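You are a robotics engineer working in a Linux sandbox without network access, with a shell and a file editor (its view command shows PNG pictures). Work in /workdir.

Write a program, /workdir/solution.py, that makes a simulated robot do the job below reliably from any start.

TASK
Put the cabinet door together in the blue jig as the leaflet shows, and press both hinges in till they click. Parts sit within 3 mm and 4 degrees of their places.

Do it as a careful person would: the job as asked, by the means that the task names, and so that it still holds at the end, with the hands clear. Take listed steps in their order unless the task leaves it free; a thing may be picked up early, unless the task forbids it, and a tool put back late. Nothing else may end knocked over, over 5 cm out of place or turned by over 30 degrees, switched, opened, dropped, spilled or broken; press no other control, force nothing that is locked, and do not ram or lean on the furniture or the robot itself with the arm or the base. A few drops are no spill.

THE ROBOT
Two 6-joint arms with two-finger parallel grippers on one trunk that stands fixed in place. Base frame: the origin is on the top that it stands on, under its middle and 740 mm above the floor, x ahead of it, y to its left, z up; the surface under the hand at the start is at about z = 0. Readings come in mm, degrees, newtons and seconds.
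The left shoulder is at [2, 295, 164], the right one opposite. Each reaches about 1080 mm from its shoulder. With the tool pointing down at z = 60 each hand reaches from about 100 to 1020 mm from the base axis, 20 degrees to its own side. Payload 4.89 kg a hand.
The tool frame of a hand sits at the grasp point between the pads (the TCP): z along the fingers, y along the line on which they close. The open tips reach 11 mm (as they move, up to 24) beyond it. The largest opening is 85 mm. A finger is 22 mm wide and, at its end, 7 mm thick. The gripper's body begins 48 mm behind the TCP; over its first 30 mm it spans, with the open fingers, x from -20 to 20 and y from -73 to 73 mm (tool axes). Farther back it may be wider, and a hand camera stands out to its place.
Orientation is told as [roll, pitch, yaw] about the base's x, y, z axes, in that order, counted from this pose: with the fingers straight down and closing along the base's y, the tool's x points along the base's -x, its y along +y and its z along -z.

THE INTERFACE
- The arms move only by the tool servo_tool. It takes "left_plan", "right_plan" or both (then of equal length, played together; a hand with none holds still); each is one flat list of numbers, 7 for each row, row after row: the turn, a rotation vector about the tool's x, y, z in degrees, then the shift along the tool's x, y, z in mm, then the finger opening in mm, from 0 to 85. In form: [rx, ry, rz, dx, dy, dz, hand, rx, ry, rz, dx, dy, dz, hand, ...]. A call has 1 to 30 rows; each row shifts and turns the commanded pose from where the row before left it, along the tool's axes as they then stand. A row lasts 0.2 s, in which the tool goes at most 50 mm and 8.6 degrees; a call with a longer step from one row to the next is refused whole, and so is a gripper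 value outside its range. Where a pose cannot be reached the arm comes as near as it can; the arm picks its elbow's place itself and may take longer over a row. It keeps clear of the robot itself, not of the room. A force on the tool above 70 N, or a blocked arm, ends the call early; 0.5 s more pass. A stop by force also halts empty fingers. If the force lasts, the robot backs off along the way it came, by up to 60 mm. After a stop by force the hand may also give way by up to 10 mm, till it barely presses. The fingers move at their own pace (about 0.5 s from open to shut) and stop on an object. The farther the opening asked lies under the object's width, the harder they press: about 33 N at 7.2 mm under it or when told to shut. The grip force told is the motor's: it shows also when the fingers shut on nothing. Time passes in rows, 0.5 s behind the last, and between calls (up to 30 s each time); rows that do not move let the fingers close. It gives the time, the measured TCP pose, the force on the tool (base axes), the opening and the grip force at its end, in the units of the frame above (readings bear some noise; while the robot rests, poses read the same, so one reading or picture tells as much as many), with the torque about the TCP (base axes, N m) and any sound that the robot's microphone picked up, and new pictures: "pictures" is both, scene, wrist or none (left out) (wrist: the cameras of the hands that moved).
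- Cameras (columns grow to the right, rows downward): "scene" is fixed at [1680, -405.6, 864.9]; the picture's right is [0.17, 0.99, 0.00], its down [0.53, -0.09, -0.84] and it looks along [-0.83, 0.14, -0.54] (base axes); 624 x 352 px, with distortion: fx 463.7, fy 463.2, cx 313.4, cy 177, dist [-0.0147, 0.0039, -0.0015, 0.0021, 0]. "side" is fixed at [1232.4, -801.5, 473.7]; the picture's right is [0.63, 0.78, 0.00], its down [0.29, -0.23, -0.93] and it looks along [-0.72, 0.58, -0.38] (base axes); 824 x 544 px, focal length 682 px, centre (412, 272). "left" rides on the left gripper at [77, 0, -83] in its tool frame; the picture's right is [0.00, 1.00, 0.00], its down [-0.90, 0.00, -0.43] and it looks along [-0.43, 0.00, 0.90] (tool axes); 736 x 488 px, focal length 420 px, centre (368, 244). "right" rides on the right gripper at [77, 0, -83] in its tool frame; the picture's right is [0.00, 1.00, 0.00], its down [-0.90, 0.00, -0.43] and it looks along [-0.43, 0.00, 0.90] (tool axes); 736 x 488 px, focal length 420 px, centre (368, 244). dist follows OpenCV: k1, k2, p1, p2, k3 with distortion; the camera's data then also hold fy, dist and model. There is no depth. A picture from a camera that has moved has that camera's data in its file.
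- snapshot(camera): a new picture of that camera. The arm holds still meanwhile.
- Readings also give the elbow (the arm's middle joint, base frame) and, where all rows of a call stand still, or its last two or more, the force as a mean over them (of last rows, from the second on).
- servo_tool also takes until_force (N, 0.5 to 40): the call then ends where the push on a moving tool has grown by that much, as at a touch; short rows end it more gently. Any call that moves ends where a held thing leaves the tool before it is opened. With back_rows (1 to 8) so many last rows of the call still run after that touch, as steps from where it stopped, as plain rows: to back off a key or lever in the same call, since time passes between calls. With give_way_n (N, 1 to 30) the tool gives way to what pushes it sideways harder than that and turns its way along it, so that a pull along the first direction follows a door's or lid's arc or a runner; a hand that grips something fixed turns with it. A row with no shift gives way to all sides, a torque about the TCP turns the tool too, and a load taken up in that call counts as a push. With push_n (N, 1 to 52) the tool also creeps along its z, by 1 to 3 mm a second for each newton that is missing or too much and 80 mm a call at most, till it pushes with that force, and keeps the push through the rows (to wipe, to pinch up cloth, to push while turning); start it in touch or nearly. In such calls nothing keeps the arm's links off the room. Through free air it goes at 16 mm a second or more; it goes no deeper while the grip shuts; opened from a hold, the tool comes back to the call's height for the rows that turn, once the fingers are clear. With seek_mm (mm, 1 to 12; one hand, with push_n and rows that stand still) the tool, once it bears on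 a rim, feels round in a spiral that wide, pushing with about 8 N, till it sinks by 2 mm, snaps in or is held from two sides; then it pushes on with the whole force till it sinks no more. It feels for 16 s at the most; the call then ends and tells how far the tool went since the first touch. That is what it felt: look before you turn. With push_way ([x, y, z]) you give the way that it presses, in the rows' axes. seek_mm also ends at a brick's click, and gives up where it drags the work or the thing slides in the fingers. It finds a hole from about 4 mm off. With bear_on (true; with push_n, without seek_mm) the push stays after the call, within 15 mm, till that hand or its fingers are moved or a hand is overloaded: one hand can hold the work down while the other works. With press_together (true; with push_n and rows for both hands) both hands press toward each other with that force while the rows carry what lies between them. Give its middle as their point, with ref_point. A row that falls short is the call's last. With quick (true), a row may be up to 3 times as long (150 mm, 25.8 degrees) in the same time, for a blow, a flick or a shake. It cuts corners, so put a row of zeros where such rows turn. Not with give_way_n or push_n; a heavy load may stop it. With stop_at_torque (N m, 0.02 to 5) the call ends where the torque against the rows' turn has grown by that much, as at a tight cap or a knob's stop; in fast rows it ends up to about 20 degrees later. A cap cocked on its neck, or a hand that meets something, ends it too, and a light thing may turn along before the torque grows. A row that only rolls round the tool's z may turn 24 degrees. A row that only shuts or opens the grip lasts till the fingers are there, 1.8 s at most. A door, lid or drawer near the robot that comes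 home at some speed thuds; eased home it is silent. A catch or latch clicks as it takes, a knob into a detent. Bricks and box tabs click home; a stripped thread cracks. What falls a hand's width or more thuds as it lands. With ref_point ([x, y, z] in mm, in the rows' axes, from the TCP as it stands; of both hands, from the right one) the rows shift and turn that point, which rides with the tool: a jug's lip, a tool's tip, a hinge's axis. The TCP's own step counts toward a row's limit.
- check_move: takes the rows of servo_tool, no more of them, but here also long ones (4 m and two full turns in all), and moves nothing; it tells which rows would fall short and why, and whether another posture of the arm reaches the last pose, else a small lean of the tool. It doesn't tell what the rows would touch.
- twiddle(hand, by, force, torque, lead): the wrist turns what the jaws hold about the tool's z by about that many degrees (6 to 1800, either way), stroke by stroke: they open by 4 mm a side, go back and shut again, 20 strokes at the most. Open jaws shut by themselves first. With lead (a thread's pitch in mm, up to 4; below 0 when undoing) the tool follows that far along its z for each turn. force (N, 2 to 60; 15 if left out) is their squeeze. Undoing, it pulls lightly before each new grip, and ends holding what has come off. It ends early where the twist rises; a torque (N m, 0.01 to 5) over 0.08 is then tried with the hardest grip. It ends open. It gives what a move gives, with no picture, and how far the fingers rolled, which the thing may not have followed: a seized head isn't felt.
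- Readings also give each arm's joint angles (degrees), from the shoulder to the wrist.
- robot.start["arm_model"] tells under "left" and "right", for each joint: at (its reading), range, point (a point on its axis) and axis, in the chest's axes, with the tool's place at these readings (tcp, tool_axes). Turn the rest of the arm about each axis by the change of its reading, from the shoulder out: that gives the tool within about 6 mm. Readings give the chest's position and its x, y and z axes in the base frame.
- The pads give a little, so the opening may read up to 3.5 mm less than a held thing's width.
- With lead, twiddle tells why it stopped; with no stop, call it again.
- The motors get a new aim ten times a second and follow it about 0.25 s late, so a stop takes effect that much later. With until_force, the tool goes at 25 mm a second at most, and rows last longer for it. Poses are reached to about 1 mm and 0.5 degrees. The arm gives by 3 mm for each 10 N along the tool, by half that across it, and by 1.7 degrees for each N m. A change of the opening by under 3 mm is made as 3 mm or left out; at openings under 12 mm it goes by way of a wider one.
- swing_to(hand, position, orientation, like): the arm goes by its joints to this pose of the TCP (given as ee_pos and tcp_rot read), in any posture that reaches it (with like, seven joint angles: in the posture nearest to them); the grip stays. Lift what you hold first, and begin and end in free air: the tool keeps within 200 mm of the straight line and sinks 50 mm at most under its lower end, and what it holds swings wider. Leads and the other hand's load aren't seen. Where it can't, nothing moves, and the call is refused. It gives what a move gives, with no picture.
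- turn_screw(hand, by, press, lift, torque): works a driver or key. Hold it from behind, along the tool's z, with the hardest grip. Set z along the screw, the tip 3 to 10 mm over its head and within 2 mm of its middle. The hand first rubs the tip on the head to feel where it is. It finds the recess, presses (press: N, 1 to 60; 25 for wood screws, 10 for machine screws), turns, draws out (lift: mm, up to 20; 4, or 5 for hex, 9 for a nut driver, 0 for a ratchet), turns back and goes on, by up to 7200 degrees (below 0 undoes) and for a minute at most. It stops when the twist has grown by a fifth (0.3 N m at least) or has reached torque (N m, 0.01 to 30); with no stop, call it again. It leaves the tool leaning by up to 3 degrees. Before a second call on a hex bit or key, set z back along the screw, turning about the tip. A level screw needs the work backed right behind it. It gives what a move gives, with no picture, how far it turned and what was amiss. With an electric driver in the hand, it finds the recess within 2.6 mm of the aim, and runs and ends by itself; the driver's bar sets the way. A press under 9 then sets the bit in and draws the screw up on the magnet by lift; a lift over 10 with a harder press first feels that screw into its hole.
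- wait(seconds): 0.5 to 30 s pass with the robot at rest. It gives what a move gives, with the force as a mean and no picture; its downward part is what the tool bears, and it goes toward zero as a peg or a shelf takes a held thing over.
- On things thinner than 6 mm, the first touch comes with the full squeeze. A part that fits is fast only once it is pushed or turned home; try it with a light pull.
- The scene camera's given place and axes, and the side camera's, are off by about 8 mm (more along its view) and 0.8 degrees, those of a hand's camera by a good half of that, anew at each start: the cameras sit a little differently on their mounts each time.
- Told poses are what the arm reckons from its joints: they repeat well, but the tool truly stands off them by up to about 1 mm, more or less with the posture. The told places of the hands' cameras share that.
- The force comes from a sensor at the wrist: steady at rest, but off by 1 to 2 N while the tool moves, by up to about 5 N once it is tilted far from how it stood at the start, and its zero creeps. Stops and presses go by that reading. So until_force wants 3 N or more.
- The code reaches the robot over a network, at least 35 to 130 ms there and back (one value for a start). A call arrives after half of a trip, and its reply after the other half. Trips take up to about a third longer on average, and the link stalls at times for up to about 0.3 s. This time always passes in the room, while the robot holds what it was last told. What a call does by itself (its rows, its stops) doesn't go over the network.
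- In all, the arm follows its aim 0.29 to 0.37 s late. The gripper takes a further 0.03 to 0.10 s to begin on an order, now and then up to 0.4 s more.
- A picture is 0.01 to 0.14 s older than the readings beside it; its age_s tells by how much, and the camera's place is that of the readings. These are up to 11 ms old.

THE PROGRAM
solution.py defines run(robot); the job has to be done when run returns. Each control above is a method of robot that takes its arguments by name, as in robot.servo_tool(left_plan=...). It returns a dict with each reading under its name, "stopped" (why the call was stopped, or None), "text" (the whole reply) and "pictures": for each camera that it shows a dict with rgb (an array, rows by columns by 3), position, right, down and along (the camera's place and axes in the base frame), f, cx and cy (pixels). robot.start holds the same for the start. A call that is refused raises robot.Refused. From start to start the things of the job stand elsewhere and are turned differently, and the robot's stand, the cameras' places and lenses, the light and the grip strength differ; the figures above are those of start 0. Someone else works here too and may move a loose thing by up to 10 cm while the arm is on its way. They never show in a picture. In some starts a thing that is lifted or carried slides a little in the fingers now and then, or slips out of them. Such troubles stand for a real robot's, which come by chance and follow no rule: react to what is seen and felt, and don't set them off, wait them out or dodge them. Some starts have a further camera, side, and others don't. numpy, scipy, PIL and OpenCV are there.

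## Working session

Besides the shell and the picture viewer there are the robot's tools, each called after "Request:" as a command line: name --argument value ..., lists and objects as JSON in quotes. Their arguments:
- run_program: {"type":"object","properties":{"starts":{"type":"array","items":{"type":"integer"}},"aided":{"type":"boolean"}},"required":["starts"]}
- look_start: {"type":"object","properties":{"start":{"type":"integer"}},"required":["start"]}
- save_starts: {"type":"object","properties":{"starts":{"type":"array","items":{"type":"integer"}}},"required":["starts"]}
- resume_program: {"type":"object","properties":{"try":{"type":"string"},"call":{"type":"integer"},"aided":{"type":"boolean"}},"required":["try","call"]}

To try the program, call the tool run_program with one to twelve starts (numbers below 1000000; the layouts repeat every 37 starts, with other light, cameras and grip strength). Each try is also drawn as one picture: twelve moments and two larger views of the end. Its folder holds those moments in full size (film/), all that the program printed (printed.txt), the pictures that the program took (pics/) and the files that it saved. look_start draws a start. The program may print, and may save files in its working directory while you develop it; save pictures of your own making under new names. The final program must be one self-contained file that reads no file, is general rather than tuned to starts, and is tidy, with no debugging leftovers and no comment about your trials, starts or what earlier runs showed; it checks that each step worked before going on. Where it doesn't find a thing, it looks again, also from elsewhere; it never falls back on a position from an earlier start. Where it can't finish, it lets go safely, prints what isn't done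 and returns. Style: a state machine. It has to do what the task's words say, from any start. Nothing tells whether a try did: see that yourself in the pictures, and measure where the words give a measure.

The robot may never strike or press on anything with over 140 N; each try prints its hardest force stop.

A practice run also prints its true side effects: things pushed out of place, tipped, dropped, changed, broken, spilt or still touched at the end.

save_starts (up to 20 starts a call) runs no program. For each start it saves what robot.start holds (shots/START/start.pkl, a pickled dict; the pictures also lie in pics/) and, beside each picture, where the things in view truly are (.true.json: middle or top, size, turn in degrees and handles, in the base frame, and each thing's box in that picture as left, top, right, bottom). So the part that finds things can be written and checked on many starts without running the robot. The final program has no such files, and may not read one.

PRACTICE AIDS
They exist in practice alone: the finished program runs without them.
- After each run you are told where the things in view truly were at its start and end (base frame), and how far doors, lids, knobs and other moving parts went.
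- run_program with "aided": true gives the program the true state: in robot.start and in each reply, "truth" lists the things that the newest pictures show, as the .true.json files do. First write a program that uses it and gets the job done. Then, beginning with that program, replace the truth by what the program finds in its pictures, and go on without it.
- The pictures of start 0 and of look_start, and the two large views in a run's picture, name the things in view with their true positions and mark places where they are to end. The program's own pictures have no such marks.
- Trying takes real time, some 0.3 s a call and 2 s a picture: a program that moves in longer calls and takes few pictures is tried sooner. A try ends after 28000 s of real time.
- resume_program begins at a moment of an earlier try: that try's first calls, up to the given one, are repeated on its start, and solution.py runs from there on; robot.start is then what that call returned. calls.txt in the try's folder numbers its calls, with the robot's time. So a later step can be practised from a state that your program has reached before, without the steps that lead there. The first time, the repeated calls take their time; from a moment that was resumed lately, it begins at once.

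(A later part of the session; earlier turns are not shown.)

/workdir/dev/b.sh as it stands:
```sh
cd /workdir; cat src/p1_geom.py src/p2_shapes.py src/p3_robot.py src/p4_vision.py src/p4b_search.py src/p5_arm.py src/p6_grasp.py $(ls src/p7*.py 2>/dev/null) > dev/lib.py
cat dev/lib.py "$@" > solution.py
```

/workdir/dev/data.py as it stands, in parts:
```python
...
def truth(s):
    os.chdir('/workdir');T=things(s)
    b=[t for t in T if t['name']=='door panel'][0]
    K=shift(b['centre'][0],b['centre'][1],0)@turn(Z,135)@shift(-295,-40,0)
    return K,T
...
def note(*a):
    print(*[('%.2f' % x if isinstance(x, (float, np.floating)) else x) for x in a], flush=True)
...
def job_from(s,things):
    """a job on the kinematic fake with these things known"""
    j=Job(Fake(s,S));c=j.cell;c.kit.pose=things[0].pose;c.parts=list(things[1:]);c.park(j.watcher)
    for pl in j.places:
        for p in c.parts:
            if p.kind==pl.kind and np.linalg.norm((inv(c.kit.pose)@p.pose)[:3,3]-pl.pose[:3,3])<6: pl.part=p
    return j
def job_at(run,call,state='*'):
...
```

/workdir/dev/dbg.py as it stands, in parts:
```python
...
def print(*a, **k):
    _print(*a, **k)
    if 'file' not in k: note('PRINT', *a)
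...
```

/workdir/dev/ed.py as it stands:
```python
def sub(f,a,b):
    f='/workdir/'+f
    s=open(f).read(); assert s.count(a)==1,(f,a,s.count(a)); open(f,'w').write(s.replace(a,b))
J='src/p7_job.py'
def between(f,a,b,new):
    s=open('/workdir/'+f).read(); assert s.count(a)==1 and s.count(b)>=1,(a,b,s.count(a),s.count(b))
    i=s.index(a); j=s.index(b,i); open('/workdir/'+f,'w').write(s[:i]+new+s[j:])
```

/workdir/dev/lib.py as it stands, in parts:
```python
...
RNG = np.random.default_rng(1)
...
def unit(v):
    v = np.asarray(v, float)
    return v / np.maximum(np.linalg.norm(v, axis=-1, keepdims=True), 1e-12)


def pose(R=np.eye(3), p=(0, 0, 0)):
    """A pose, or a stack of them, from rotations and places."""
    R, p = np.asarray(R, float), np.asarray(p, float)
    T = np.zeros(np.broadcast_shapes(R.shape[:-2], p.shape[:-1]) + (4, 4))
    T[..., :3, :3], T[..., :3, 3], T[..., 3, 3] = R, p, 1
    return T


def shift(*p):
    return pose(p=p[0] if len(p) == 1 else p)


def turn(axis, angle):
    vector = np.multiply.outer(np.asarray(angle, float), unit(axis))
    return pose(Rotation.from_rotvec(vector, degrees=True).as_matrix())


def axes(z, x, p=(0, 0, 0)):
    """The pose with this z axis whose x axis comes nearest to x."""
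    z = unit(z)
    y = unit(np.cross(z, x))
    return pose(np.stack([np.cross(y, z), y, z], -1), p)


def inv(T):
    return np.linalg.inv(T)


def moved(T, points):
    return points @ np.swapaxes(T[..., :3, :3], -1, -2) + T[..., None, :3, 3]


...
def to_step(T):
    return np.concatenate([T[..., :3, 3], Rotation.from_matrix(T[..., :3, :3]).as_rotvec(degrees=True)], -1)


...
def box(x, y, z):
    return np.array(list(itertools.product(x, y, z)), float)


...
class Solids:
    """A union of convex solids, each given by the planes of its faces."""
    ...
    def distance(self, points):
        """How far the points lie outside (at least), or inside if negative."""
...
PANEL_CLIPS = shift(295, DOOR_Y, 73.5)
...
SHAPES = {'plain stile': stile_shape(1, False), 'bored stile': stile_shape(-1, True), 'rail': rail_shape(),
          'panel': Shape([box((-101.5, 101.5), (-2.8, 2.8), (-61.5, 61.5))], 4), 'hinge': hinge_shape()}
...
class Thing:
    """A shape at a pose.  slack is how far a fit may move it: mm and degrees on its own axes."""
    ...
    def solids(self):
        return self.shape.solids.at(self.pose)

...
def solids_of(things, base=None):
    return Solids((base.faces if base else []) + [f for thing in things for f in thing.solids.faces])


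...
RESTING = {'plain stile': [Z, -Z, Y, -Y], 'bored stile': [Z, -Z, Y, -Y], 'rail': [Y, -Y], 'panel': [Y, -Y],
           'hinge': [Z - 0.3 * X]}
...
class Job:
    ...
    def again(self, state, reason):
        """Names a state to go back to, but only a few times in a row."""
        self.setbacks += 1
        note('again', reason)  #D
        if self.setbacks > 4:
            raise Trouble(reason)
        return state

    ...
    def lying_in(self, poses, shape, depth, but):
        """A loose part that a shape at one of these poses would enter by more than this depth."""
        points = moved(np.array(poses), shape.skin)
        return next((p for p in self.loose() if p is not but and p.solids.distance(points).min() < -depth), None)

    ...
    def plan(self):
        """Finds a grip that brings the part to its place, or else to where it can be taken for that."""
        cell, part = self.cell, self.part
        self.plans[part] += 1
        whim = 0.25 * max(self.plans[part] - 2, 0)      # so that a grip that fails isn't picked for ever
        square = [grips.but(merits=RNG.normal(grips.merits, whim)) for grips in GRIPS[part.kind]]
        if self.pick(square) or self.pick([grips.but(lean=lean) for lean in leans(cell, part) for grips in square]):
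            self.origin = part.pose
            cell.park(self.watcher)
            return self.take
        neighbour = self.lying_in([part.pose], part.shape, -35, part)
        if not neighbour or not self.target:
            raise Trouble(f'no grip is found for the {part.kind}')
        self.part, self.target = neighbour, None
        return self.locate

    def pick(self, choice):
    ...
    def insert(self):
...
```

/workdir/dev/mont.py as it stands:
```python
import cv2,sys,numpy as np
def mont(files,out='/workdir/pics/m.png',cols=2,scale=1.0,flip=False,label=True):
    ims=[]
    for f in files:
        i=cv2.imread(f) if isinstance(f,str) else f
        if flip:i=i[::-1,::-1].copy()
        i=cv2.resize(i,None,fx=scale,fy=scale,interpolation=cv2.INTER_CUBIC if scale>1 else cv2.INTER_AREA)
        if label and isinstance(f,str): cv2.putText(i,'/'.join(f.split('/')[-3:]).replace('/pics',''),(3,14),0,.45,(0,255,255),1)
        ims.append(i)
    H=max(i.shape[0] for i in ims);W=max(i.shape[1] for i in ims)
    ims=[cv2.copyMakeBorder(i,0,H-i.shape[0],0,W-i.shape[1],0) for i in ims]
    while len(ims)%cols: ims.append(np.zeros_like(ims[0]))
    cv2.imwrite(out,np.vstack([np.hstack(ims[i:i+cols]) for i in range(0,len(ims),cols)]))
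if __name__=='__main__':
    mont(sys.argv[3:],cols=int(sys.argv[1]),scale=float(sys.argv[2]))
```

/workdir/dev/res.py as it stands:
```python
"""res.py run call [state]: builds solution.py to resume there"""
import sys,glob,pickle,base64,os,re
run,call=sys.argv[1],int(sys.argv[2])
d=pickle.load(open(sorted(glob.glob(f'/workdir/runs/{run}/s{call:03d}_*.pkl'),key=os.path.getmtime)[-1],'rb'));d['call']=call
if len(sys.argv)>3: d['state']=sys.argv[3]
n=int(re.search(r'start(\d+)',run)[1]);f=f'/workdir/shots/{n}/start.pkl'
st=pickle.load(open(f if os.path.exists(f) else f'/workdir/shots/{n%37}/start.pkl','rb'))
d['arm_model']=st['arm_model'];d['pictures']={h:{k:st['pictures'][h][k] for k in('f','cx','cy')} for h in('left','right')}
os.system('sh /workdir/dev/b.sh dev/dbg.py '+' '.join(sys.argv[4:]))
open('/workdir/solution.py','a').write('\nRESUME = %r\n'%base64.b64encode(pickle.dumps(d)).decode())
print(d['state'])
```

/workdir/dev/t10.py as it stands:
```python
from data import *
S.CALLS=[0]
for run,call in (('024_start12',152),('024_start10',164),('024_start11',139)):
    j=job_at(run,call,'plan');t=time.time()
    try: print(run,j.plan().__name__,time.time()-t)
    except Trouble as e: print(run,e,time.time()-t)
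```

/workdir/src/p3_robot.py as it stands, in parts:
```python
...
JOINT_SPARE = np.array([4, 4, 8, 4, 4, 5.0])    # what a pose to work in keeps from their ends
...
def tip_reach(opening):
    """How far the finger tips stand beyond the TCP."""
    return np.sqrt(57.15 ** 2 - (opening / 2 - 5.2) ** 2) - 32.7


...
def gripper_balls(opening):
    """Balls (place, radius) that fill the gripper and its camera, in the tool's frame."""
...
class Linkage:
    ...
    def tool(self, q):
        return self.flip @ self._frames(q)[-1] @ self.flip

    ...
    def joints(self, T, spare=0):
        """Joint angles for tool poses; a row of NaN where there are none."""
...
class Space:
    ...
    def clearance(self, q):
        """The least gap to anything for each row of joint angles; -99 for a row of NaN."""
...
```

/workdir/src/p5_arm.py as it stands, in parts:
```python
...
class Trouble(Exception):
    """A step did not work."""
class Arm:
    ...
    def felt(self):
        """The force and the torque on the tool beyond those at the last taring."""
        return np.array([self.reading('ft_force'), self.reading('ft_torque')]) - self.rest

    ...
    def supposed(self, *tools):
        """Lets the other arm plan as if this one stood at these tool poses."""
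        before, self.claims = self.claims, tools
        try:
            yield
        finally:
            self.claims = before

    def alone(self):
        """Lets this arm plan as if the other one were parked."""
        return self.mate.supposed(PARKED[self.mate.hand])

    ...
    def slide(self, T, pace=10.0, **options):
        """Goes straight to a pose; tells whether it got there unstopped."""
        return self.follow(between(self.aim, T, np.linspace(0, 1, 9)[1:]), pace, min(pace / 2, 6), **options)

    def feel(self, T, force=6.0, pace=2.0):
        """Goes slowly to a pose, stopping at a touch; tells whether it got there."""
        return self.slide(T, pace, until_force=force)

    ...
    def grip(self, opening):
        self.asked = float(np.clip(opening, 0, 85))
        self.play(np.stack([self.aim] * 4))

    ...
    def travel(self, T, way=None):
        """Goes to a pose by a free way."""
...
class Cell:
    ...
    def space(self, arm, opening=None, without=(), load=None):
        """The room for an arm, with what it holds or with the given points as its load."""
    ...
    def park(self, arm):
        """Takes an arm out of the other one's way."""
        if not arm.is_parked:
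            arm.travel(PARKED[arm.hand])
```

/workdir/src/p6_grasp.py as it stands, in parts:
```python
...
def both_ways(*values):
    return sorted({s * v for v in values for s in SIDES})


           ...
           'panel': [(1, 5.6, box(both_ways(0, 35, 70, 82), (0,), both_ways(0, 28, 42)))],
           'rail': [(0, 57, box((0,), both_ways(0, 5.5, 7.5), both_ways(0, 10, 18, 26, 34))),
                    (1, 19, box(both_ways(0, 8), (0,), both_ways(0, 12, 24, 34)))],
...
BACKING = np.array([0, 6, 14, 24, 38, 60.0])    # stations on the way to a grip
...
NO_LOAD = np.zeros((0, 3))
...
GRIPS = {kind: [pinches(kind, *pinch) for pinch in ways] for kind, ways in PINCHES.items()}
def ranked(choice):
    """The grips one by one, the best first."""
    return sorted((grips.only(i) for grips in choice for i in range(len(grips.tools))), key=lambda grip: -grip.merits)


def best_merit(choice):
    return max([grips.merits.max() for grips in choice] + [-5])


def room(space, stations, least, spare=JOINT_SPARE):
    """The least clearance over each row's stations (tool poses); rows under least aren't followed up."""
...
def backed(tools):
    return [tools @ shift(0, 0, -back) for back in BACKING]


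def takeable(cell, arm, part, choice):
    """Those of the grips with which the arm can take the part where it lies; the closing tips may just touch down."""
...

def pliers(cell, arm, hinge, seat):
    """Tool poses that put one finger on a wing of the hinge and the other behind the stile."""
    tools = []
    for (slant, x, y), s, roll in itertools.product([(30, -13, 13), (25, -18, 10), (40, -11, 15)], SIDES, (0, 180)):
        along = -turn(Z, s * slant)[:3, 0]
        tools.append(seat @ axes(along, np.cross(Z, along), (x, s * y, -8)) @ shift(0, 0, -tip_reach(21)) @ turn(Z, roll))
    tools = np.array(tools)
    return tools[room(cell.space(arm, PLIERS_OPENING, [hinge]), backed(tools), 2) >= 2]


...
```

```bash
cd /workdir && cat > dev/mc.py <<'E'
"""mc.py kind seed n: planner on random resting poses"""
from data import *
from dry import layout
kind,seed,n=sys.argv[1],int(sys.argv[2]),int(sys.argv[3])
rng=np.random.default_rng(seed);S.CALLS=[0]
KITS={0:0,1:1,2:2,6:6,7:7,8:8,11:11}
def scene(rng,kind):
    s=rng.choice([0,1,1,1,1,2,2,6,7,8,11]);K,_=truth(s)
    P=lambda k,T:Thing(k,K@T)
    parts=[P('plain stile',shift(0,40,52.5))]
    if kind=='rail':
        parts+=[P('panel',PANEL_CLIPS),P('bored stile',shift(0,-125,40.5))]
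        if rng.random()<.5: parts.append(P('rail',shift(121.5,40,134)))
    else:
        parts+=[P('panel',shift(0,40,133)),P('bored stile',shift(0,40,215.5)),P('rail',shift(121.5,40,134)),P('rail',shift(-121.5,40,134)@turn(Z,180))]
    things=[Thing('kit',K)]+parts;sol=solids_of(things);sh=SHAPES[kind]
    while True:
        up=np.array(RESTING[kind][rng.integers(len(RESTING[kind]))],float)
        lo,hi=((-420,-160),(-190,150)) if kind=='rail' else ((190,-160),(410,150))
        T=shift(*rng.uniform(lo,hi),0)@turn(Z,rng.uniform(0,360))@inv(axes(up,X))
        T[2,3]=12-moved(T,sh.corners)[:,2].min()
        if abs(T[0,3])<400 and abs(T[1,3])<150 and Solids(sol.faces[1:]).distance(moved(K@T,sh.skin)).min()>3: break
    part=P(kind,T);j=job_from(s,things+[part]);j.part=part;j.in_doubt=False
    j.target=[p for p in (j.rails[::-1] if kind=='rail' else j.hinges) if not p.part][0]
    return s,j,T
if __name__=='__main__':
  for i in range(n):
    s,j,T=scene(np.random.default_rng([seed,i]),kind);log=[]
    S.note=lambda *a:log.append(a)
    t=time.time()
    try: r=j.plan().__name__
    except Trouble as e: r='FAIL'
    p=[a for a in log if a[0]=='plan']
    print(i,s,T[:2,3].round(0),'yaw %4.0f'%np.degrees(np.arctan2(T[1,0],T[0,0])),r,p and (p[0][1],p[0][2],round(float(p[0][3]),1),p[0][-1]),'%.0fs'%(time.time()-t),flush=True)
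E
cd dev; export OMP_NUM_THREADS=1; (timeout 560 python mc.py rail 0 80 > /tmp/mc_rail.txt 2>&1 &  timeout 560 python mc.py hinge 0 80 > /tmp/mc_hinge.txt 2>&1; wait); cat /tmp/mc_rail.txt /tmp/mc_hinge.txt
```

```text
0 8 [-280.   66.] yaw -164 take ('right', 'line_up', 3.4, array([0., 0., 0.])) 1s
1 2 [-236.  137.] yaw   21 take ('right', 'line_up', 3.2, array([ 0.,  0., -8.])) 3s
2 11 [-360.  -11.] yaw  -47 take ('right', 'lay_down', 9.0, array([0., 0., 0.])) 5s
3 2 [-346.   64.] yaw   23 take ('right', 'line_up', 3.9, array([0., 0., 0.])) 1s
4 1 [-326.  -22.] yaw  -82 take ('right', 'line_up', 2.4, array([0., 0., 0.])) 2s
5 6 [-397.   37.] yaw   28 take ('right', 'line_up', 3.9, array([0., 0., 0.])) 2s
6 1 [-252.    9.] yaw -168 take ('right', 'line_up', 2.5, array([0., 0., 0.])) 1s
7 7 [-392.    6.] yaw  164 take ('right', 'line_up', 3.9, array([0., 0., 0.])) 1s
8 1 [-269.   26.] yaw -103 take ('right', 'line_up', 3.4, array([0., 0., 0.])) 1s
9 1 [-366.   48.] yaw  -28 take ('right', 'line_up', 3.9, array([0., 0., 0.])) 1s
10 1 [-375.  149.] yaw   50 take ('right', 'line_up', 2.8, array([0., 0., 8.])) 3s
11 1 [-339.   10.] yaw  141 take ('right', 'line_up', 3.4, array([0., 0., 0.])) 2s
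12 11 [-381.   94.] yaw  -63 take ('right', 'lay_down', 9.7, array([0., 0., 0.])) 5s
13 6 [-256.   41.] yaw -145 take ('right', 'line_up', 3.1, array([0., 0., 0.])) 1s
14 2 [-245.  132.] yaw   99 take ('right', 'hand_over', 4.3, array([0., 0., 0.])) 10s
15 6 [-250.    4.] yaw   34 take ('right', 'line_up', 2.7, array([0., 0., 0.])) 2s
16 1 [-254.  129.] yaw   66 take ('right', 'line_up', 3.4, array([ 0.,  0., -8.])) 3s
17 0 [-347.   99.] yaw   24 take ('right', 'line_up', 3.7, array([0., 0., 0.])) 2s
18 1 [-373.   81.] yaw   32 take ('right', 'line_up', 3.4, array([0., 0., 0.])) 2s
19 1 [-361.   51.] yaw   -0 take ('right', 'line_up', 3.9, array([0., 0., 0.])) 1s
20 8 [-387.   41.] yaw  150 take ('right', 'line_up', 3.9, array([0., 0., 0.])) 2s
21 7 [-388.   40.] yaw -135 take ('right', 'line_up', 3.9, array([0., 0., 0.])) 2s
22 11 [-353.    8.] yaw   58 take ('right', 'line_up', 2.7, array([0., 0., 0.])) 1s
23 2 [-359.  134.] yaw  -96 take ('right', 'line_up', 3.3, array([ 0.,  0., -8.])) 3s
24 7 [-376.   74.] yaw   -9 take ('right', 'line_up', 2.5, array([0., 0., 0.])) 1s
25 1 [-371.   99.] yaw   37 take ('right', 'line_up', 3.4, array([0., 0., 0.])) 1s
26 1 [-360.   70.] yaw   71 take ('right', 'line_up', 3.9, array([0., 0., 0.])) 1s
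27 1 [-374.  121.] yaw -112 take ('right', 'line_up', 3.9, array([0., 0., 8.])) 3s
28 2 [-385.   68.] yaw  -23 take ('right', 'line_up', 3.9, array([0., 0., 0.])) 1s
29 7 [-378.   81.] yaw  143 take ('right', 'line_up', 3.4, array([0., 0., 0.])) 2s
30 6 [-341.   62.] yaw  -75 take ('right', 'line_up', 3.9, array([0., 0., 0.])) 1s
31 0 [-213.  145.] yaw  -52 take ('right', 'line_up', 2.1, array([0., 0., 0.])) 1s
32 2 [-317.   14.] yaw   -8 take ('right', 'line_up', 3.4, array([0., 0., 0.])) 1s
33 8 [-303.   20.] yaw -138 take ('right', 'line_up', 3.3, array([0., 0., 0.])) 0s
34 2 [-336.  114.] yaw  -18 take ('right', 'line_up', 3.1, array([0., 0., 0.])) 1s
35 2 [-319.  107.] yaw  -96 take ('right', 'line_up', 3.9, array([ 0.,  0., -8.])) 2s
36 2 [-400.  110.] yaw   49 take ('right', 'line_up', 3.4, array([0., 0., 0.])) 1s
37 8 [-398.    1.] yaw -106 take ('right', 'line_up', 3.9, array([0., 0., 0.])) 1s
38 2 [-297.   70.] yaw  -34 take ('right', 'line_up', 3.1, array([0., 0., 0.])) 1s
39 1 [-268.   61.] yaw  -20 take ('right', 'line_up', 2.5, array([0., 0., 0.])) 0s
40 1 [-374.   45.] yaw  -85 take ('right', 'line_up', 3.9, array([0., 0., 0.])) 1s
41 1 [-305.   88.] yaw -138 take ('right', 'line_up', 3.9, array([0., 0., 0.])) 1s
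42 1 [-322.  110.] yaw  129 take ('right', 'line_up', 2.7, array([0., 0., 0.])) 1s
43 11 [-304.   91.] yaw   56 take ('right', 'lay_down', 10.0, array([0., 0., 0.])) 3s
44 1 [-256.   25.] yaw -150 take ('right', 'line_up', 3.4, array([0., 0., 0.])) 1s
45 1 [-242.  137.] yaw  175 take ('right', 'line_up', 2.9, array([0., 0., 0.])) 3s
46 11 [-352.  108.] yaw  146 take ('right', 'line_up', 3.1, array([0., 0., 0.])) 1s
47 1 [-393.   76.] yaw -170 take ('right', 'line_up', 3.4, array([0., 0., 0.])) 1s
48 0 [-258.   44.] yaw  -80 take ('right', 'line_up', 2.5, array([0., 0., 0.])) 0s
49 8 [-322.   21.] yaw -180 take ('right', 'line_up', 3.4, array([0., 0., 0.])) 1s
50 1 [-249.   -8.] yaw   79 take ('right', 'line_up', 3.1, array([0., 0., 0.])) 1s
51 7 [-396.  137.] yaw -142 take ('right', 'line_up', 3.1, array([0., 0., 0.])) 2s
52 1 [-341.   72.] yaw   64 take ('right', 'line_up', 2.9, array([0., 0., 0.])) 1s
53 1 [-211.   47.] yaw  175 take ('right', 'line_up', 1.5, array([0., 0., 0.])) 1s
54 1 [-387.   12.] yaw  -32 take ('right', 'line_up', 3.4, array([0., 0., 0.])) 1s
55 1 [-247.   25.] yaw  124 take ('right', 'line_up', 2.7, array([0., 0., 0.])) 1s
56 11 [-247.  129.] yaw -124 take ('right', 'lay_down', 9.9, array([ 0.,  0., -8.])) 4s
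57 2 [-314.   54.] yaw  -43 take ('right', 'line_up', 3.9, array([0., 0., 0.])) 1s
58 7 [-378.  129.] yaw -127 take ('right', 'line_up', 2.5, array([0., 0., 0.])) 1s
59 2 [-276.  114.] yaw   13 take ('right', 'line_up', 3.2, array([0., 0., 0.])) 2s
60 7 [-353.   36.] yaw  -44 take ('right', 'line_up', 3.9, array([0., 0., 0.])) 1s
61 6 [-290.   49.] yaw -106 take ('right', 'line_up', 3.4, array([0., 0., 0.])) 1s
62 1 [-258.  115.] yaw  -20 take ('right', 'line_up', 2.5, array([0., 0., 0.])) 1s
63 0 [-396.   79.] yaw  -40 take ('right', 'line_up', 3.9, array([0., 0., 0.])) 1s
64 1 [-380.   -7.] yaw  -98 take ('right', 'line_up', 2.7, array([0., 0., 0.])) 1s
65 8 [-267.    3.] yaw  -43 take ('right', 'line_up', 2.5, array([0., 0., 0.])) 0s
66 7 [-381.  118.] yaw  142 take ('right', 'line_up', 3.1, array([0., 0., 0.])) 1s
67 7 [-318.   81.] yaw  -86 take ('right', 'line_up', 3.9, array([0., 0., 0.])) 1s
68 8 [-317.   32.] yaw   72 take ('right', 'line_up', 3.7, array([0., 0., 0.])) 1s
69 1 [-353.  123.] yaw  -54 take ('right', 'line_up', 2.7, array([0., 0., 0.])) 1s
70 2 [-392.  127.] yaw -129 take ('right', 'line_up', 2.8, array([0., 0., 0.])) 2s
71 0 [-371.  123.] yaw  -88 take ('right', 'line_up', 3.9, array([0., 0., 8.])) 2s
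72 1 [-277.   19.] yaw  133 take ('right', 'line_up', 2.7, array([0., 0., 0.])) 1s
73 11 [-340.  147.] yaw -176 take ('right', 'line_up', 2.5, array([0., 0., 0.])) 2s
74 8 [-300.  139.] yaw -132 take ('right', 'line_up', 3.4, array([0., 0., 8.])) 4s
75 1 [-353.   15.] yaw  120 take ('right', 'line_up', 2.7, array([0., 0., 0.])) 0s
76 8 [-350.   75.] yaw -163 take ('right', 'line_up', 3.9, array([0., 0., 0.])) 2s
77 2 [-344.   15.] yaw  -73 take ('right', 'line_up', 2.5, array([0., 0., 0.])) 0s
78 1 [-250.  140.] yaw -176 take ('right', 'line_up', 2.5, array([0., 0., 0.])) 1s
79 6 [-301.   10.] yaw  106 take ('right', 'line_up', 3.4, array([0., 0., 0.])) 1s
0 8 [369. 123.] yaw -142 take ('left', 'line_up', 2.8, array([0., 0., 0.])) 1s
1 2 [313.  88.] yaw  -16 take ('right', 'lay_down', 7.0, array([0., 0., 0.])) 5s
2 11 [279.  26.] yaw   52 take ('right', 'lay_down', 4.6, array([0., 0., 0.])) 9s
3 2 [340. 144.] yaw -175 take ('left', 'line_up', 2.6, array([0., 0., 0.])) 1s
4 1 [293. 109.] yaw -115 take ('right', 'lay_down', 7.2, array([0., 0., 0.])) 7s
5 6 [283. 140.] yaw  -92 take ('right', 'line_up', 1.0, array([0., 0., 0.])) 0s
6 1 [307.  34.] yaw  -63 take ('right', 'lay_down', 7.5, array([0., 0., 0.])) 9s
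7 7 [375. 134.] yaw   45 take ('right', 'lay_down', 4.4, array([0., 0., 0.])) 5s
8 1 [322.  61.] yaw   87 take ('right', 'lay_down', 7.5, array([0., 0., 0.])) 7s
9 1 [376. 148.] yaw   14 take ('right', 'lay_down', 6.8, array([0., 0., 0.])) 4s
10 1 [215.  81.] yaw   -8 take ('right', 'lay_down', 7.1, array([0., 0., 0.])) 5s
11 1 [280.  72.] yaw  -22 take ('right', 'lay_down', 7.6, array([0., 0., 0.])) 5s
12 11 [285. 138.] yaw  -31 take ('right', 'lay_down', 5.6, array([0., 0., 0.])) 11s
13 6 [356. 129.] yaw  -66 take ('right', 'line_up', 2.3, array([0., 0., 0.])) 0s
14 2 [225. 103.] yaw  110 take ('right', 'lay_down', 7.2, array([0., 0., 0.])) 4s
15 6 [254.  81.] yaw   66 take ('right', 'lay_down', 7.6, array([0., 0., 0.])) 4s
16 1 [272. 101.] yaw  123 take ('right', 'lay_down', 7.7, array([0., 0., 0.])) 7s
17 0 [383.  90.] yaw   59 take ('right', 'lay_down', 6.9, array([0., 0., 0.])) 3s
18 1 [242.  94.] yaw   39 take ('right', 'lay_down', 8.1, array([0., 0., 0.])) 7s
19 1 [340. 150.] yaw  -75 take ('right', 'lay_down', 7.2, array([0., 0., 0.])) 8s
20 8 [282. 105.] yaw   71 take ('right', 'lay_down', 7.0, array([0., 0., 0.])) 6s
21 7 [ 398. -116.] yaw -128 take ('left', 'hand_over', 4.0, array([0., 0., 0.])) 6s
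22 11 [317.  59.] yaw   44 take ('left', 'hand_over', 4.2, array([0., 0., 0.])) 13s
23 2 [298. -12.] yaw   95 take ('right', 'lay_down', 7.7, array([0., 0., 0.])) 6s
24 7 [356. 142.] yaw  -60 take ('right', 'lay_down', 4.6, array([0., 0., 0.])) 8s
25 1 [265. 115.] yaw    2 take ('right', 'lay_down', 7.5, array([0., 0., 0.])) 6s
26 1 [388. 121.] yaw   94 take ('right', 'lay_down', 6.9, array([0., 0., 0.])) 4s
27 1 [394. -66.] yaw   -3 take ('right', 'lay_down', 6.9, array([0., 0., 0.])) 4s
28 2 [396. -59.] yaw  -59 take ('right', 'lay_down', 7.2, array([0., 0., 0.])) 6s
29 7 [394. 136.] yaw  177 take ('right', 'lay_down', 5.2, array([0., 0., 0.])) 8s
30 6 [233. 121.] yaw   68 take ('right', 'lay_down', 7.6, array([0., 0., 0.])) 4s
31 0 [388. 145.] yaw  -52 FAIL [] 1s
32 2 [399. 142.] yaw  -15 FAIL [] 1s
33 8 [317.  -2.] yaw -151 take ('left', 'line_up', 2.2, array([0., 0., 0.])) 0s
34 2 [232. 119.] yaw  132 take ('right', 'lay_down', 5.7, array([0., 0., 0.])) 8s
35 2 [317.  31.] yaw   68 take ('right', 'lay_down', 6.9, array([0., 0., 0.])) 6s
36 2 [264. 101.] yaw   44 take ('right', 'lay_down', 7.6, array([0., 0., 0.])) 5s
37 8 [297.  15.] yaw  -37 take ('right', 'lay_down', 7.2, array([0., 0., 0.])) 6s
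38 2 [360.  89.] yaw  129 take ('right', 'lay_down', 7.3, array([0., 0., 0.])) 5s
39 1 [398.  81.] yaw   47 take ('right', 'lay_down', 6.8, array([0., 0., 0.])) 4s
40 1 [346. 125.] yaw -118 take ('right', 'lay_down', 7.5, array([0., 0., 0.])) 6s
41 1 [362.  92.] yaw -123 FAIL [] 1s
42 1 [205. 112.] yaw  -24 take ('right', 'line_up', 2.2, array([0., 0., 0.])) 0s
43 11 [385.  -4.] yaw  -69 take ('right', 'line_up', 1.4, array([0., 0., 0.])) 0s
44 1 [315.   2.] yaw -152 take ('left', 'hand_over', 4.8, array([0., 0., 0.])) 12s
45 1 [204. 133.] yaw  160 take ('right', 'lay_down', 6.0, array([0., 0., 0.])) 2s
46 11 [306.  62.] yaw   97 take ('right', 'lay_down', 4.5, array([0., 0., 0.])) 5s
47 1 [285. 142.] yaw   98 take ('right', 'lay_down', 6.8, array([0., 0., 0.])) 5s
48 0 [307.  97.] yaw  -56 take ('right', 'lay_down', 7.5, array([0., 0., 0.])) 7s
49 8 [325. 127.] yaw  133 take ('left', 'line_up', 2.6, array([0., 0., 0.])) 1s
50 1 [386. -15.] yaw  -87 take ('right', 'lay_down', 6.7, array([0., 0., 0.])) 8s
51 7 [375. -19.] yaw   34 take ('right', 'lay_down', 4.2, array([0., 0., 0.])) 6s
52 1 [239. 105.] yaw  -23 take ('right', 'line_up', 2.3, array([0., 0., 0.])) 1s
53 1 [236. 122.] yaw -120 take ('right', 'lay_down', 7.0, array([0., 0., 0.])) 6s
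54 1 [294. 134.] yaw   52 take ('right', 'lay_down', 7.3, array([0., 0., 0.])) 8s
55 1 [397.  92.] yaw  -19 take ('right', 'lay_down', 5.3, array([0., 0., 0.])) 7s
56 11 [399.  66.] yaw  127 take ('right', 'lay_down', 4.6, array([0., 0., 0.])) 8s
57 2 [194. -15.] yaw   81 take ('left', 'lay_down', 7.2, array([0., 0., 0.])) 8s
58 7 [322.  -4.] yaw  130 take ('right', 'lay_down', 5.4, array([0., 0., 0.])) 8s
59 2 [375.  81.] yaw   72 take ('left', 'lay_down', 8.0, array([0., 0., 0.])) 6s
60 7 [398.  47.] yaw    9 take ('right', 'lay_down', 4.4, array([0., 0., 0.])) 6s
61 6 [318.  45.] yaw   37 take ('left', 'hand_over', 4.0, array([0., 0., 0.])) 5s
62 1 [202.  78.] yaw   -3 take ('right', 'lay_down', 6.7, array([0., 0., 0.])) 4s
63 0 [233.  94.] yaw   80 take ('right', 'lay_down', 7.5, array([0., 0., 0.])) 5s
64 1 [288. 138.] yaw -177 take ('right', 'lay_down', 7.4, array([0., 0., 0.])) 8s
65 8 [257. 126.] yaw   83 take ('right', 'lay_down', 7.5, array([0., 0., 0.])) 7s
66 7 [387. -38.] yaw  138 take ('right', 'lay_down', 3.8, array([0., 0., 0.])) 8s
67 7 [373. -22.] yaw  -81 take ('right', 'line_up', 0.7, array([0., 0., 0.])) 2s
68 8 [289.  32.] yaw   72 take ('right', 'lay_down', 7.6, array([0., 0., 0.])) 7s
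69 1 [377. 129.] yaw   39 take ('right', 'lay_down', 6.6, array([0., 0., 0.])) 5s
70 2 [230. 137.] yaw  159 take ('right', 'lay_down', 5.6, array([0., 0., 0.])) 4s
71 0 [288.  43.] yaw  -35 take ('right', 'lay_down', 7.2, array([0., 0., 0.])) 5s
72 1 [383. 116.] yaw -174 take ('right', 'lay_down', 7.2, array([0., 0., 0.])) 6s
73 11 [302. 137.] yaw   34 take ('right', 'lay_down', 4.8, array([0., 0., 0.])) 6s
74 8 [195.   2.] yaw  -13 take ('left', 'line_up', 2.2, array([0., 0., 0.])) 0s
75 1 [353. 132.] yaw  -87 take ('right', 'line_up', 2.3, array([0., 0., 0.])) 0s
76 8 [360.  89.] yaw   61 take ('right', 'lay_down', 6.1, array([0., 0., 0.])) 3s
77 2 [230. 130.] yaw   97 take ('right', 'lay_down', 7.4, array([0., 0., 0.])) 5s
78 1 [391. 136.] yaw   68 take ('right', 'lay_down', 6.8, array([0., 0., 0.])) 3s
79 6 [329. 102.] yaw  -90 take ('right', 'line_up', 1.4, array([0., 0., 0.])) 0s
```

```bash
cd /workdir && python - <<'E'
import sys;sys.path.insert(0,'dev')
from ed import *
sub('src/p6_grasp.py',"both_ways(0, 10, 18, 26, 34))),","both_ways(0, 10, 18, 26, 34, 44))),")
E
sh dev/b.sh dev/dbg.py; cd dev; export OMP_NUM_THREADS=1; python t10.py; cat > t12.py <<'E'
import sys;sys.argv=['mc','hinge','0','0']
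from mc import *
for i in (31,32,41):
    s,j,T=scene(np.random.default_rng([0,i]),'hinge');c=j.cell;p=j.part
    print(i,p.pose[:3,3])
    for arm in c.arms.values():
      with arm.alone():
        for g in GRIPS['hinge']:
            tools=p.pose@g.tools
            q=arm.linkage.joints(tools,JOINT_SPARE);ok=~np.isnan(q).any(1)
            sp=c.space(arm,g.width,[p],NO_LOAD);cl=sp.clearance(q)
            H=gripper_balls(g.width);th=(sp.solids.distance(moved(tools,H[:,:3]))-H[:,3]).min(1)
            print('  ',arm.hand,g.width,len(tools),'hand free',(th>-1.2).sum(),'reach',(ok&(th>-1.2)).sum(),'clear',(cl>-1.2).sum(),np.sort(cl[ok&(th>-1.2)])[-4:], len(ranked(takeable(c,arm,p,[g]))))
E
python t12.py
```

```text
024_start12 no grip is found for the rail 2.060957670211792
plan right line_up 1.36 81.00 [  0.    24.98 -10.  ] [ 0. -1.  0.] [ 0. -0. -1.] [  0.    39.68 134.   180.     0.    -0.  ] [0. 0. 0.]
024_start10 take 0.3556652069091797
plan right line_up 2.50 73.00 [  0.   -18.82  31.04] [ 0.    0.97 -0.26] [0.   0.26 0.97] [121.5   40.37 134.    -0.     0.    -0.  ] [0. 0. 8.]
024_start11 take 1.0911383628845215
31 [121.88 -50.64  27.79]
   left 15.8 286 hand free 118 reach 77 clear 0 [-8.07 -7.81 -7.71 -7.32] 0
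   left 34 4 hand free 0 reach 0 clear 0 [] 0
   right 15.8 286 hand free 118 reach 78 clear 0 [-8.76 -8.41 -7.76 -7.41] 0
   right 34 4 hand free 0 reach 0 clear 0 [] 0
32 [80.21 -5.28 27.79]
   left 15.8 286 hand free 119 reach 39 clear 0 [-50.67 -45.79 -44.96 -42.71] 0
   left 34 4 hand free 0 reach 0 clear 0 [] 0
   right 15.8 286 hand free 119 reach 102 clear 0 [-55.22 -54.22 -53.82 -53.53] 0
   right 34 4 hand free 0 reach 0 clear 0 [] 0
41 [212.49   3.68  27.79]
   left 15.8 286 hand free 21 reach 21 clear 15 [1.21 1.21 1.86 1.86] 0
   left 34 4 hand free 0 reach 0 clear 0 [] 0
   right 15.8 286 hand free 21 reach 21 clear 6 [-0.71 -0.71 -0.29 -0.29] 0
   right 34 4 hand free 0 reach 0 clear 0 [] 0
```

```bash
cd /workdir/dev; export OMP_NUM_THREADS=1; cat > t13.py <<'E'
from data import *
j=job_at('024_start12',152,'plan');c=j.cell;p=j.part;arm=j.worker
K=inv(c.kit.pose)
print(to_step(K@p.pose))
g=GRIPS['rail'][0]
with arm.alone():
    tools=p.pose@g.tools
    q=arm.linkage.joints(tools,JOINT_SPARE);ok=~np.isnan(q).any(1)
    for w in (57,67,73):
        sp=c.space(arm,w,[p],NO_LOAD);cl=sp.clearance(q)
        H=gripper_balls(w);D=(sp.solids.distance(moved(tools,H[:,:3]))-H[:,3]);th=D.min(1)
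        print('  ',arm.hand,w,len(tools),'hand free',(th>-1.2).sum(),'reach',(ok&(th>-1.2)).sum(),'clear',(cl>-1.2).sum())
        for i in np.argsort(-th)[:8]:
            T=K@tools[i];print('     ',T[:3,3],T[:3,2],T[:3,0],'%.1f'%th[i],H[D[i].argmin()],cl[i].round(1),arm.linkage.joints(tools[i],-50)[0])
E
python t13.py
```

```text
[-224.88   80.65   21.16   90.31    2.56    2.99]
   right 57 1320 hand free 22 reach 22 clear 0
      [-227.68  124.45   40.89] [ 0.    0.01 -1.  ] [-0.06  1.    0.01] 8.6 [-11.    51.5  -31.52   8.5 ] -22.8 [-15.86  21.24 113.61 134.48  90.17 -64.44]
      [-227.68  124.45   40.89] [ 0.    0.01 -1.  ] [ 0.06 -1.   -0.01] 8.6 [ 11.   -51.5  -31.52   8.5 ] -22.8 [-15.86  21.24 113.61 134.48  90.17 115.56]
      [-227.99  129.48   40.26] [ 0.02 -0.25 -0.97] [ 0.06 -0.97  0.25] 6.8 [-7.5  32.1  16.18  3.7 ] -69.4 [-22.9   18.86 120.98 144.35  76.   109.11]
      [-227.37  119.5    40.2 ] [ 0.02 -0.25 -0.97] [ 0.06 -0.97  0.25] 6.8 [-7.5  32.1  16.18  3.7 ] -64.3 [-21.8   19.52 120.08 144.38  76.09 110.23]
      [-226.88  111.52   40.15] [ 0.02 -0.25 -0.97] [ 0.06 -0.97  0.25] 4.5 [ 11.   -51.5  -31.52   8.5 ] -58.4 [-20.94  20.05 119.34 144.38  76.17 111.12]
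      [-227.65  124.48   35.39] [ 0.    0.01 -1.  ] [ 0.06 -1.   -0.01] 3.3 [ 7.5  32.1  16.18  3.7 ] -25.9 [-15.86  21.81 113.86 135.3   90.17 115.56]
      [-227.65  124.48   35.39] [ 0.    0.01 -1.  ] [-0.06  1.    0.01] 3.3 [ -7.5  -32.1   16.18   3.7 ] -25.9 [-15.86  21.81 113.86 135.3   90.17 -64.44]
      [-226.17  100.25   38.14] [ 0.03 -0.49 -0.87] [ 0.05 -0.87  0.49] 1.4 [ 11.   -51.5  -31.52   8.5 ] -101.9 [-26.22  21.5  124.57 154.33  61.38 107.38]
   right 67 1320 hand free 23 reach 23 clear 0
      [-227.99  129.48   40.26] [ 0.02 -0.25 -0.97] [ 0.06 -0.97  0.25] 9.3 [-7.5  37.1  13.65  3.7 ] -69.4 [-22.9   18.86 120.98 144.35  76.   109.11]
      [-227.37  119.5    40.2 ] [ 0.02 -0.25 -0.97] [ 0.06 -0.97  0.25] 9.2 [-7.5  37.1  13.65  3.7 ] -64.3 [-21.8   19.52 120.08 144.38  76.09 110.23]
      [-227.68  124.45   40.89] [ 0.    0.01 -1.  ] [-0.06  1.    0.01] 9.2 [-11.    41.   -27.05   8.5 ] -22.8 [-15.86  21.24 113.61 134.48  90.17 -64.44]
      [-227.68  124.45   40.89] [ 0.    0.01 -1.  ] [ 0.06 -1.   -0.01] 9.2 [ 11.   -41.   -27.05   8.5 ] -22.8 [-15.86  21.24 113.61 134.48  90.17 115.56]
      [-226.88  111.52   40.15] [ 0.02 -0.25 -0.97] [ 0.06 -0.97  0.25] 6.0 [ 11.   -56.5  -34.05   8.5 ] -58.4 [-20.94  20.05 119.34 144.38  76.17 111.12]
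      [-227.65  124.48   35.39] [ 0.    0.01 -1.  ] [ 0.06 -1.   -0.01] 5.8 [ 7.5  37.1  13.65  3.7 ] -25.9 [-15.86  21.81 113.86 135.3   90.17 115.56]
      [-227.65  124.48   35.39] [ 0.    0.01 -1.  ] [-0.06  1.    0.01] 5.8 [ -7.5  -37.1   13.65   3.7 ] -25.9 [-15.86  21.81 113.86 135.3   90.17 -64.44]
      [-227.64  124.49   33.39] [ 0.    0.01 -1.  ] [-0.06  1.    0.01] 3.8 [ -7.5  -37.1   13.65   3.7 ] -27.0 [-15.86  22.02 113.94 135.6   90.17 -64.44]
   right 73 1320 hand free 26 reach 26 clear 0
      [-227.99  129.48   40.26] [ 0.02 -0.25 -0.97] [ 0.06 -0.97  0.25] 9.3 [ -4.   -46.     5.12   4.3 ] -69.4 [-22.9   18.86 120.98 144.35  76.   109.11]
      [-227.37  119.5    40.2 ] [ 0.02 -0.25 -0.97] [ 0.06 -0.97  0.25] 8.3 [  4.   -46.     5.12   4.3 ] -64.3 [-21.8   19.52 120.08 144.38  76.09 110.23]
      [-227.68  124.45   40.89] [ 0.    0.01 -1.  ] [-0.06  1.    0.01] 7.5 [-11.    44.   -28.88   8.5 ] -22.8 [-15.86  21.24 113.61 134.48  90.17 -64.44]
      [-227.68  124.45   40.89] [ 0.    0.01 -1.  ] [ 0.06 -1.   -0.01] 7.5 [ 11.   -44.   -28.88   8.5 ] -22.8 [-15.86  21.24 113.61 134.48  90.17 115.56]
      [-227.65  124.48   35.39] [ 0.    0.01 -1.  ] [ 0.06 -1.   -0.01] 5.9 [  4.   -46.     5.12   4.3 ] -25.9 [-15.86  21.81 113.86 135.3   90.17 115.56]
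      [-227.65  124.48   35.39] [ 0.    0.01 -1.  ] [-0.06  1.    0.01] 5.9 [-4.   46.    5.12  4.3 ] -25.9 [-15.86  21.81 113.86 135.3   90.17 -64.44]
      [-226.88  111.52   40.15] [ 0.02 -0.25 -0.97] [ 0.06 -0.97  0.25] 5.9 [ 11.   -44.   -28.88   8.5 ] -58.4 [-20.94  20.05 119.34 144.38  76.17 111.12]
      [-227.96  129.52   34.76] [ 0.02 -0.25 -0.97] [ 0.06 -0.97  0.25] 5.4 [ -4.   -46.     5.12   4.3 ] -74.6 [-22.91  19.52 121.2  145.24  76.   109.1 ]
```

```bash
cd /workdir && python - <<'E'
import sys;sys.path.insert(0,'dev')
from ed import *
sub('src/p6_grasp.py',"both_ways(0, 10, 18, 26, 34, 44))),","both_ways(0, 10, 18, 26, 34))),")
sub('src/p6_grasp.py','''def pliers(''','''def dragging(cell, arm, part, count=400):
    """A way to draw a hemmed-in part into the open with the shut fingers on its top.

    It is a tool pose just over the part and the level shift to make from there, or None.
    """
    skin = moved(part.pose, part.shape.skin)
    tops = skin[(part.shape.normals @ part.pose[2, :3] > 0.7) & (skin[:, 2] > skin[:, 2].max() - 8)]
    if not len(tops):
        return None
    tops = tops[np.argsort(np.linalg.norm(tops - part.middle, axis=1))[:len(tops) // 4 + 1]]
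    tools = axes(RNG.normal(size=(count, 3)) * (0.3, 0.3, 0) - Z, RNG.normal(size=(count, 3)))
    lowest = moved(tools, box((-11, 11), (-7.3, 7.3), (tip_reach(0),)))
    tools[:, :3, 3] = RNG.choice(tops, count) + 5 * Z - lowest[np.arange(count), lowest[..., 2].argmin(1)]
    space, others = cell.space(arm, 0, [part], NO_LOAD), solids_of(cell.things([part]))
    tools = tools[room(space, [shift(0, 0, -5) @ tools, *backed(tools)], 3) >= 3]
    pulls = unit(RNG.normal(size=(count, 3)) * (1, 1, 0)) * RNG.uniform(20, 100, (count, 1))
    gaps = np.array([others.distance(skin[::3] + 3 * Z + share * pulls[:, None]).min(1) for share in np.linspace(0, 1, 6)])
    ends = moved(inv(cell.kit.pose), part.middle + pulls)
    pulls = pulls[(gaps > min(gaps[0, 0] - 0.5, 1)).all(0) & (abs(ends[:, :2]) < (390, 140)).all(1)]
    best, found = -np.inf, None
    for pull in pulls[:16]:
        gaps = room(space, [shift(share * pull - 5 * Z) @ tools for share in (1, 0.25, 0.5, 0.75)]
                    + [shift(pull + 60 * Z) @ tools], 3)
        if (gaps >= 3).any():
            with part.supposed(shift(pull) @ part.pose):
                merit = best_merit(takeable(cell, arm, part, GRIPS[part.kind])) - np.linalg.norm(pull) / 100
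            if merit > max(best, -4):
                best, found = merit, (tools[(np.minimum(gaps, 10) - 30 * tools[:, 2, 2]).argmax()], pull)
    return found


def pliers(''')
sub(J,'''        neighbour = self.lying_in([part.pose], part.shape, -35, part)
        if not neighbour or not self.target:
            raise Trouble(f'no grip is found for the {part.kind}')
        self.part, self.target = neighbour, None
        return self.locate
''','''        neighbour = self.target and self.lying_in([part.pose], part.shape, -35, part)
        if not neighbour or self.plans[part] % 2:
            return self.drag
        self.part, self.target = neighbour, None
        return self.locate

    def drag(self):
        """Draws a part for which there is no grip to a better place."""
        cell, part = self.cell, self.part
        for arm in (self.worker, self.watcher):
            with arm.alone():
                found = dragging(cell, arm, part)
            if found:
                break
        else:
            raise Trouble(f'no grip is found for the {part.kind}')
        (tool, pull), self.worker = found, arm
        note('drag', arm.hand, to_step(inv(cell.kit.pose) @ tool), pull @ cell.kit.pose[:3, :3])  #D
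        cell.park(self.watcher)
        arm.grip(0)
        arm.travel(tool @ shift(0, 0, -BACKING[-1]))
        if arm.feel(tool, 5, 3) and not arm.feel(shift(0, 0, -10) @ tool, 4, 1):
            note('touch', to_step(inv(tool) @ arm.tool), arm.felt[0])  #D
            arm.slide(shift(pull) @ arm.aim, 3, push_n=6, push_way=(-arm.aim[2, :3]).tolist())
            note('dragged', arm.stopped, (arm.tool[:3, 3] - tool[:3, 3]) @ cell.kit.pose[:3, :3], arm.felt[0])  #D
            part.pose = shift(pull) @ part.pose
        arm.aim = arm.tool
        arm.feel(shift(0, 0, 60) @ arm.aim, 10, 5)
        arm.grip(60)
        return self.again(self.locate, f'the {part.kind} does not come into the open')
''')
E
sh dev/b.sh dev/dbg.py; cd dev; export OMP_NUM_THREADS=1; cat > t14.py <<'E'
from data import *
j=job_at('024_start12',152,'plan');c=j.cell;p=j.part
for k in range(3):
  for arm in c.arms.values():
    with arm.alone():
        t=time.time();f=dragging(c,arm,p)
        print(arm.hand,f and (to_step(inv(c.kit.pose)@f[0])[:3],(inv(c.kit.pose)@f[0])[:3,2],f[1]@c.kit.pose[:3,:3]),time.time()-t)
E
python t14.py
```

```text
left None 0.22853422164916992
right (array([-254.29,   86.06,   60.23]), array([-0.03,  0.01, -1.  ]), array([-21.45,   0.04,  -0.01])) 4.307177782058716
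left None 0.16547656059265137
right (array([-231.49,   98.73,   61.07]), array([ 0.09,  0.06, -0.99]), array([-30.77,   4.83,  -0.01])) 5.111680030822754
left None 0.2127385139465332
right (array([-236.43,   96.96,   61.2 ]), array([ 0.06,  0.1 , -0.99]), array([-64.29,   3.05,  -0.02])) 5.848418712615967
```

```bash
cd /workdir && python - <<'E'
import sys;sys.path.insert(0,'dev')
from ed import *
sub('src/p6_grasp.py',"[:len(tops) // 4 + 1]]","[:len(tops) // 8 + 1]]")
sub('src/p6_grasp.py',"RNG.uniform(20, 100, (count, 1))","RNG.uniform(35, 100, (count, 1))")
E
cat dev/stop.py; python dev/res.py 024_start12 152 plan dev/stop.py
```

```text
_rel = Job.choose
def _stop(self):
    return None if self.fitted else _rel(self)
_stop.__name__ = 'choose'
Job.choose = _stop
plan
```

Request:
resume_program --try "024_start12" --call 152

```text
start 12: the program ran to its end; ended at 499 s after 57 calls; force stops 0; side effects: none; picture: runs/025_start12/film.png
truly, at the start (base frame, mm): plain stile middle [575.0, -146.0, 41.0], turned 135.0 degrees; tenoned rail middle [842.0, -369.0, 36.0], turned -29.0 degrees; tenoned rail middle [723.0, -390.0, 22.0], turned -43.0 degrees; door panel middle [297.0, -7.0, 74.0], turned 135.0 degrees; bored stile middle [622.0, -99.0, 41.0], turned -45.0 degrees; press-in hinge middle [390.0, 19.0, 29.0], turned 117.0 degrees; press-in hinge middle [346.0, 176.0, 27.0], turned 59.0 degrees; door leaflet middle [560.0, -649.0, 133.0], turned 136.0 degrees; door jig middle [484.0, -237.0, 119.0], turned 135.0 degrees; door kit board middle [534.0, -187.0, 17.0], turned 135.0 degrees; carton leaflet middle [296.0, -687.0, 133.0], turned -45.0 degrees
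truly, at the end (base frame, mm): plain stile middle [506.0, -216.0, 53.0], turned -45.0 degrees; tenoned rail middle [420.0, -130.0, 134.0], turned -45.0 degrees; tenoned rail middle [592.0, -302.0, 134.0], turned 135.0 degrees; door panel middle [297.0, -7.0, 74.0], turned 135.0 degrees; bored stile middle [622.0, -99.0, 41.0], turned -45.0 degrees; press-in hinge middle [389.0, 19.0, 29.0], turned 117.0 degrees; press-in hinge middle [346.0, 176.0, 27.0], turned 59.0 degrees; door leaflet middle [560.0, -649.0, 133.0], turned 136.0 degrees; door jig middle [484.0, -237.0, 119.0], turned 135.0 degrees; carton leaflet middle [296.0, -687.0, 133.0], turned -45.0 degrees
Not done: a panel is not in its place.
Not done: a bored stile is not in its place.
Not done: a hinge is not in its place.
Not done: a hinge is not in its place.
```

```bash
cd /workdir && grep -v hardest runs/025_start12/log.txt | cut -c1-220 | head -60
```

```text
STATE once 355.10 152
STATE plan 355.10 152
STATE drag 355.10 152
drag right [-215.99   76.08   61.43  172.71   33.52   10.76] [-41.18   8.58  -0.01]
   # 156 ["stopped in row 8 (right hand): the force on the tool changed by as much as was asked; the commanded pose now lies on the row's line, as far along as the tool got"] {}
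touch [-1.33 -0.33  5.27  0.11 -0.04  0.19] [-0.9  1.7 -1.6]
dragged None [-41.23   7.13  -5.5 ] [-1.7  4.2  4.2]
again the rail does not come into the open
STATE locate 384.70 159
   rail [-264.8   88.7   21. ] x [1.   0.05 0.01] up [0.01 1.   0.01] sup 0.87 652 cover 1.00
STATE plan 397.20 164
plan right line_up 2.02 81.00 [ 0.   13.78 23.78] [ 0.   -0.71 -0.71] [ 0.    0.71 -0.71] [-121.5    39.74  134.      0.     -0.    180.  ] [0. 0. 0.]
STATE take 397.20 164
there rail 0.96 263.27 0.99 [-0.38  1.46  0.62  0.19  0.09 -0.37]
there rail 1.00 158.00 1.00 [-0.27  1.24  0.61  0.16  0.1  -0.43]
gripped 56.80 [-0.4  0.7  1.1] [-0.23  0.1  -0.1  -0.09 -0.05  0.11]
STATE carry 415.80 172
STATE line_up 428.40 174
jitter [ 0.   -0.01  0.    0.01  0.   -0.02]
measured [ 0.27 -0.21  0.68  0.46  0.01 -0.34] sup 0.87 227 kit 0.86 [0.99 0.  ] [811   0]
gate [ 1.92 -1.88 12.97  0.01  0.25 -0.25]
jitter [ 0. -0.  0.  0. -0.  0.]
measured [ 0.15  0.05  0.13 -0.07 -0.03  0.06] sup 0.91 700 kit 0.89 [0.94 0.  ] [1038    0]
gate [ 0.19 -1.03 12.8   0.08  0.28 -0.19]
STATE insert 463.20 190
steered [-0.37 -0.04 13.8   0.08  0.28 -0.19]
lead [-0.3   0.03 11.6   0.08  0.28 -0.19] [-0.14  0.   -0.9 ] [ 0.09 -0.04 -0.01] -0.02
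lead [-0.44  0.03 10.7   0.08  0.28 -0.19] [-0.57  0.   -0.4 ] [ 0.03 -0.07 -0.04] -0.02
lead [-0.51  0.24  8.4   0.08  0.28 -0.19] [ 0.28  0.14 -0.5 ] [0.04 0.02 0.05] -0.01
lead [-0.44  0.03  7.5   0.08  0.28 -0.19] [ 0.21 -0.07 -0.2 ] [0.01 0.01 0.04] -0.01
lead [-0.51 -0.04  6.1   0.08  0.28 -0.19] [-0.14 -0.85 -0.7 ] [ 0.11 -0.01  0.02] 0.01
lead [-0.51  0.38  4.    0.08  0.28 -0.19] [ 0.5  -0.21 -0.9 ] [0.08 0.04 0.06] -0.01
lead [-0.65  0.1   2.6   0.08  0.28 -0.19] [ 0.14 -0.71 -0.7 ] [ 0.11 -0.    0.03] -0.01
lead [-0.37  0.1   0.6   0.08  0.28 -0.19] [-0.85 -0.14 -0.4 ] [ 0.03 -0.1  -0.08] -0.02
lead [-0.37  0.1   0.4   0.08  0.28 -0.19] [-0.78 -0.21 -0.5 ] [ 0.04 -0.1  -0.07] -0.03
lead [-0.41  0.11  0.32  0.18  0.21 -0.16] [-0.92  0.07  3.3 ] [ 0.08 -0.16 -0.06] -0.07
STATE release 480.00 201
released [-0.41  0.24  0.51  0.07 -0.05 -0.11] 0.89
STATE choose 492.10 207
PRINT Not done: a panel is not in its place.
PRINT Not done: a bored stile is not in its place.
PRINT Not done: a hinge is not in its place.
PRINT Not done: a hinge is not in its place.
```

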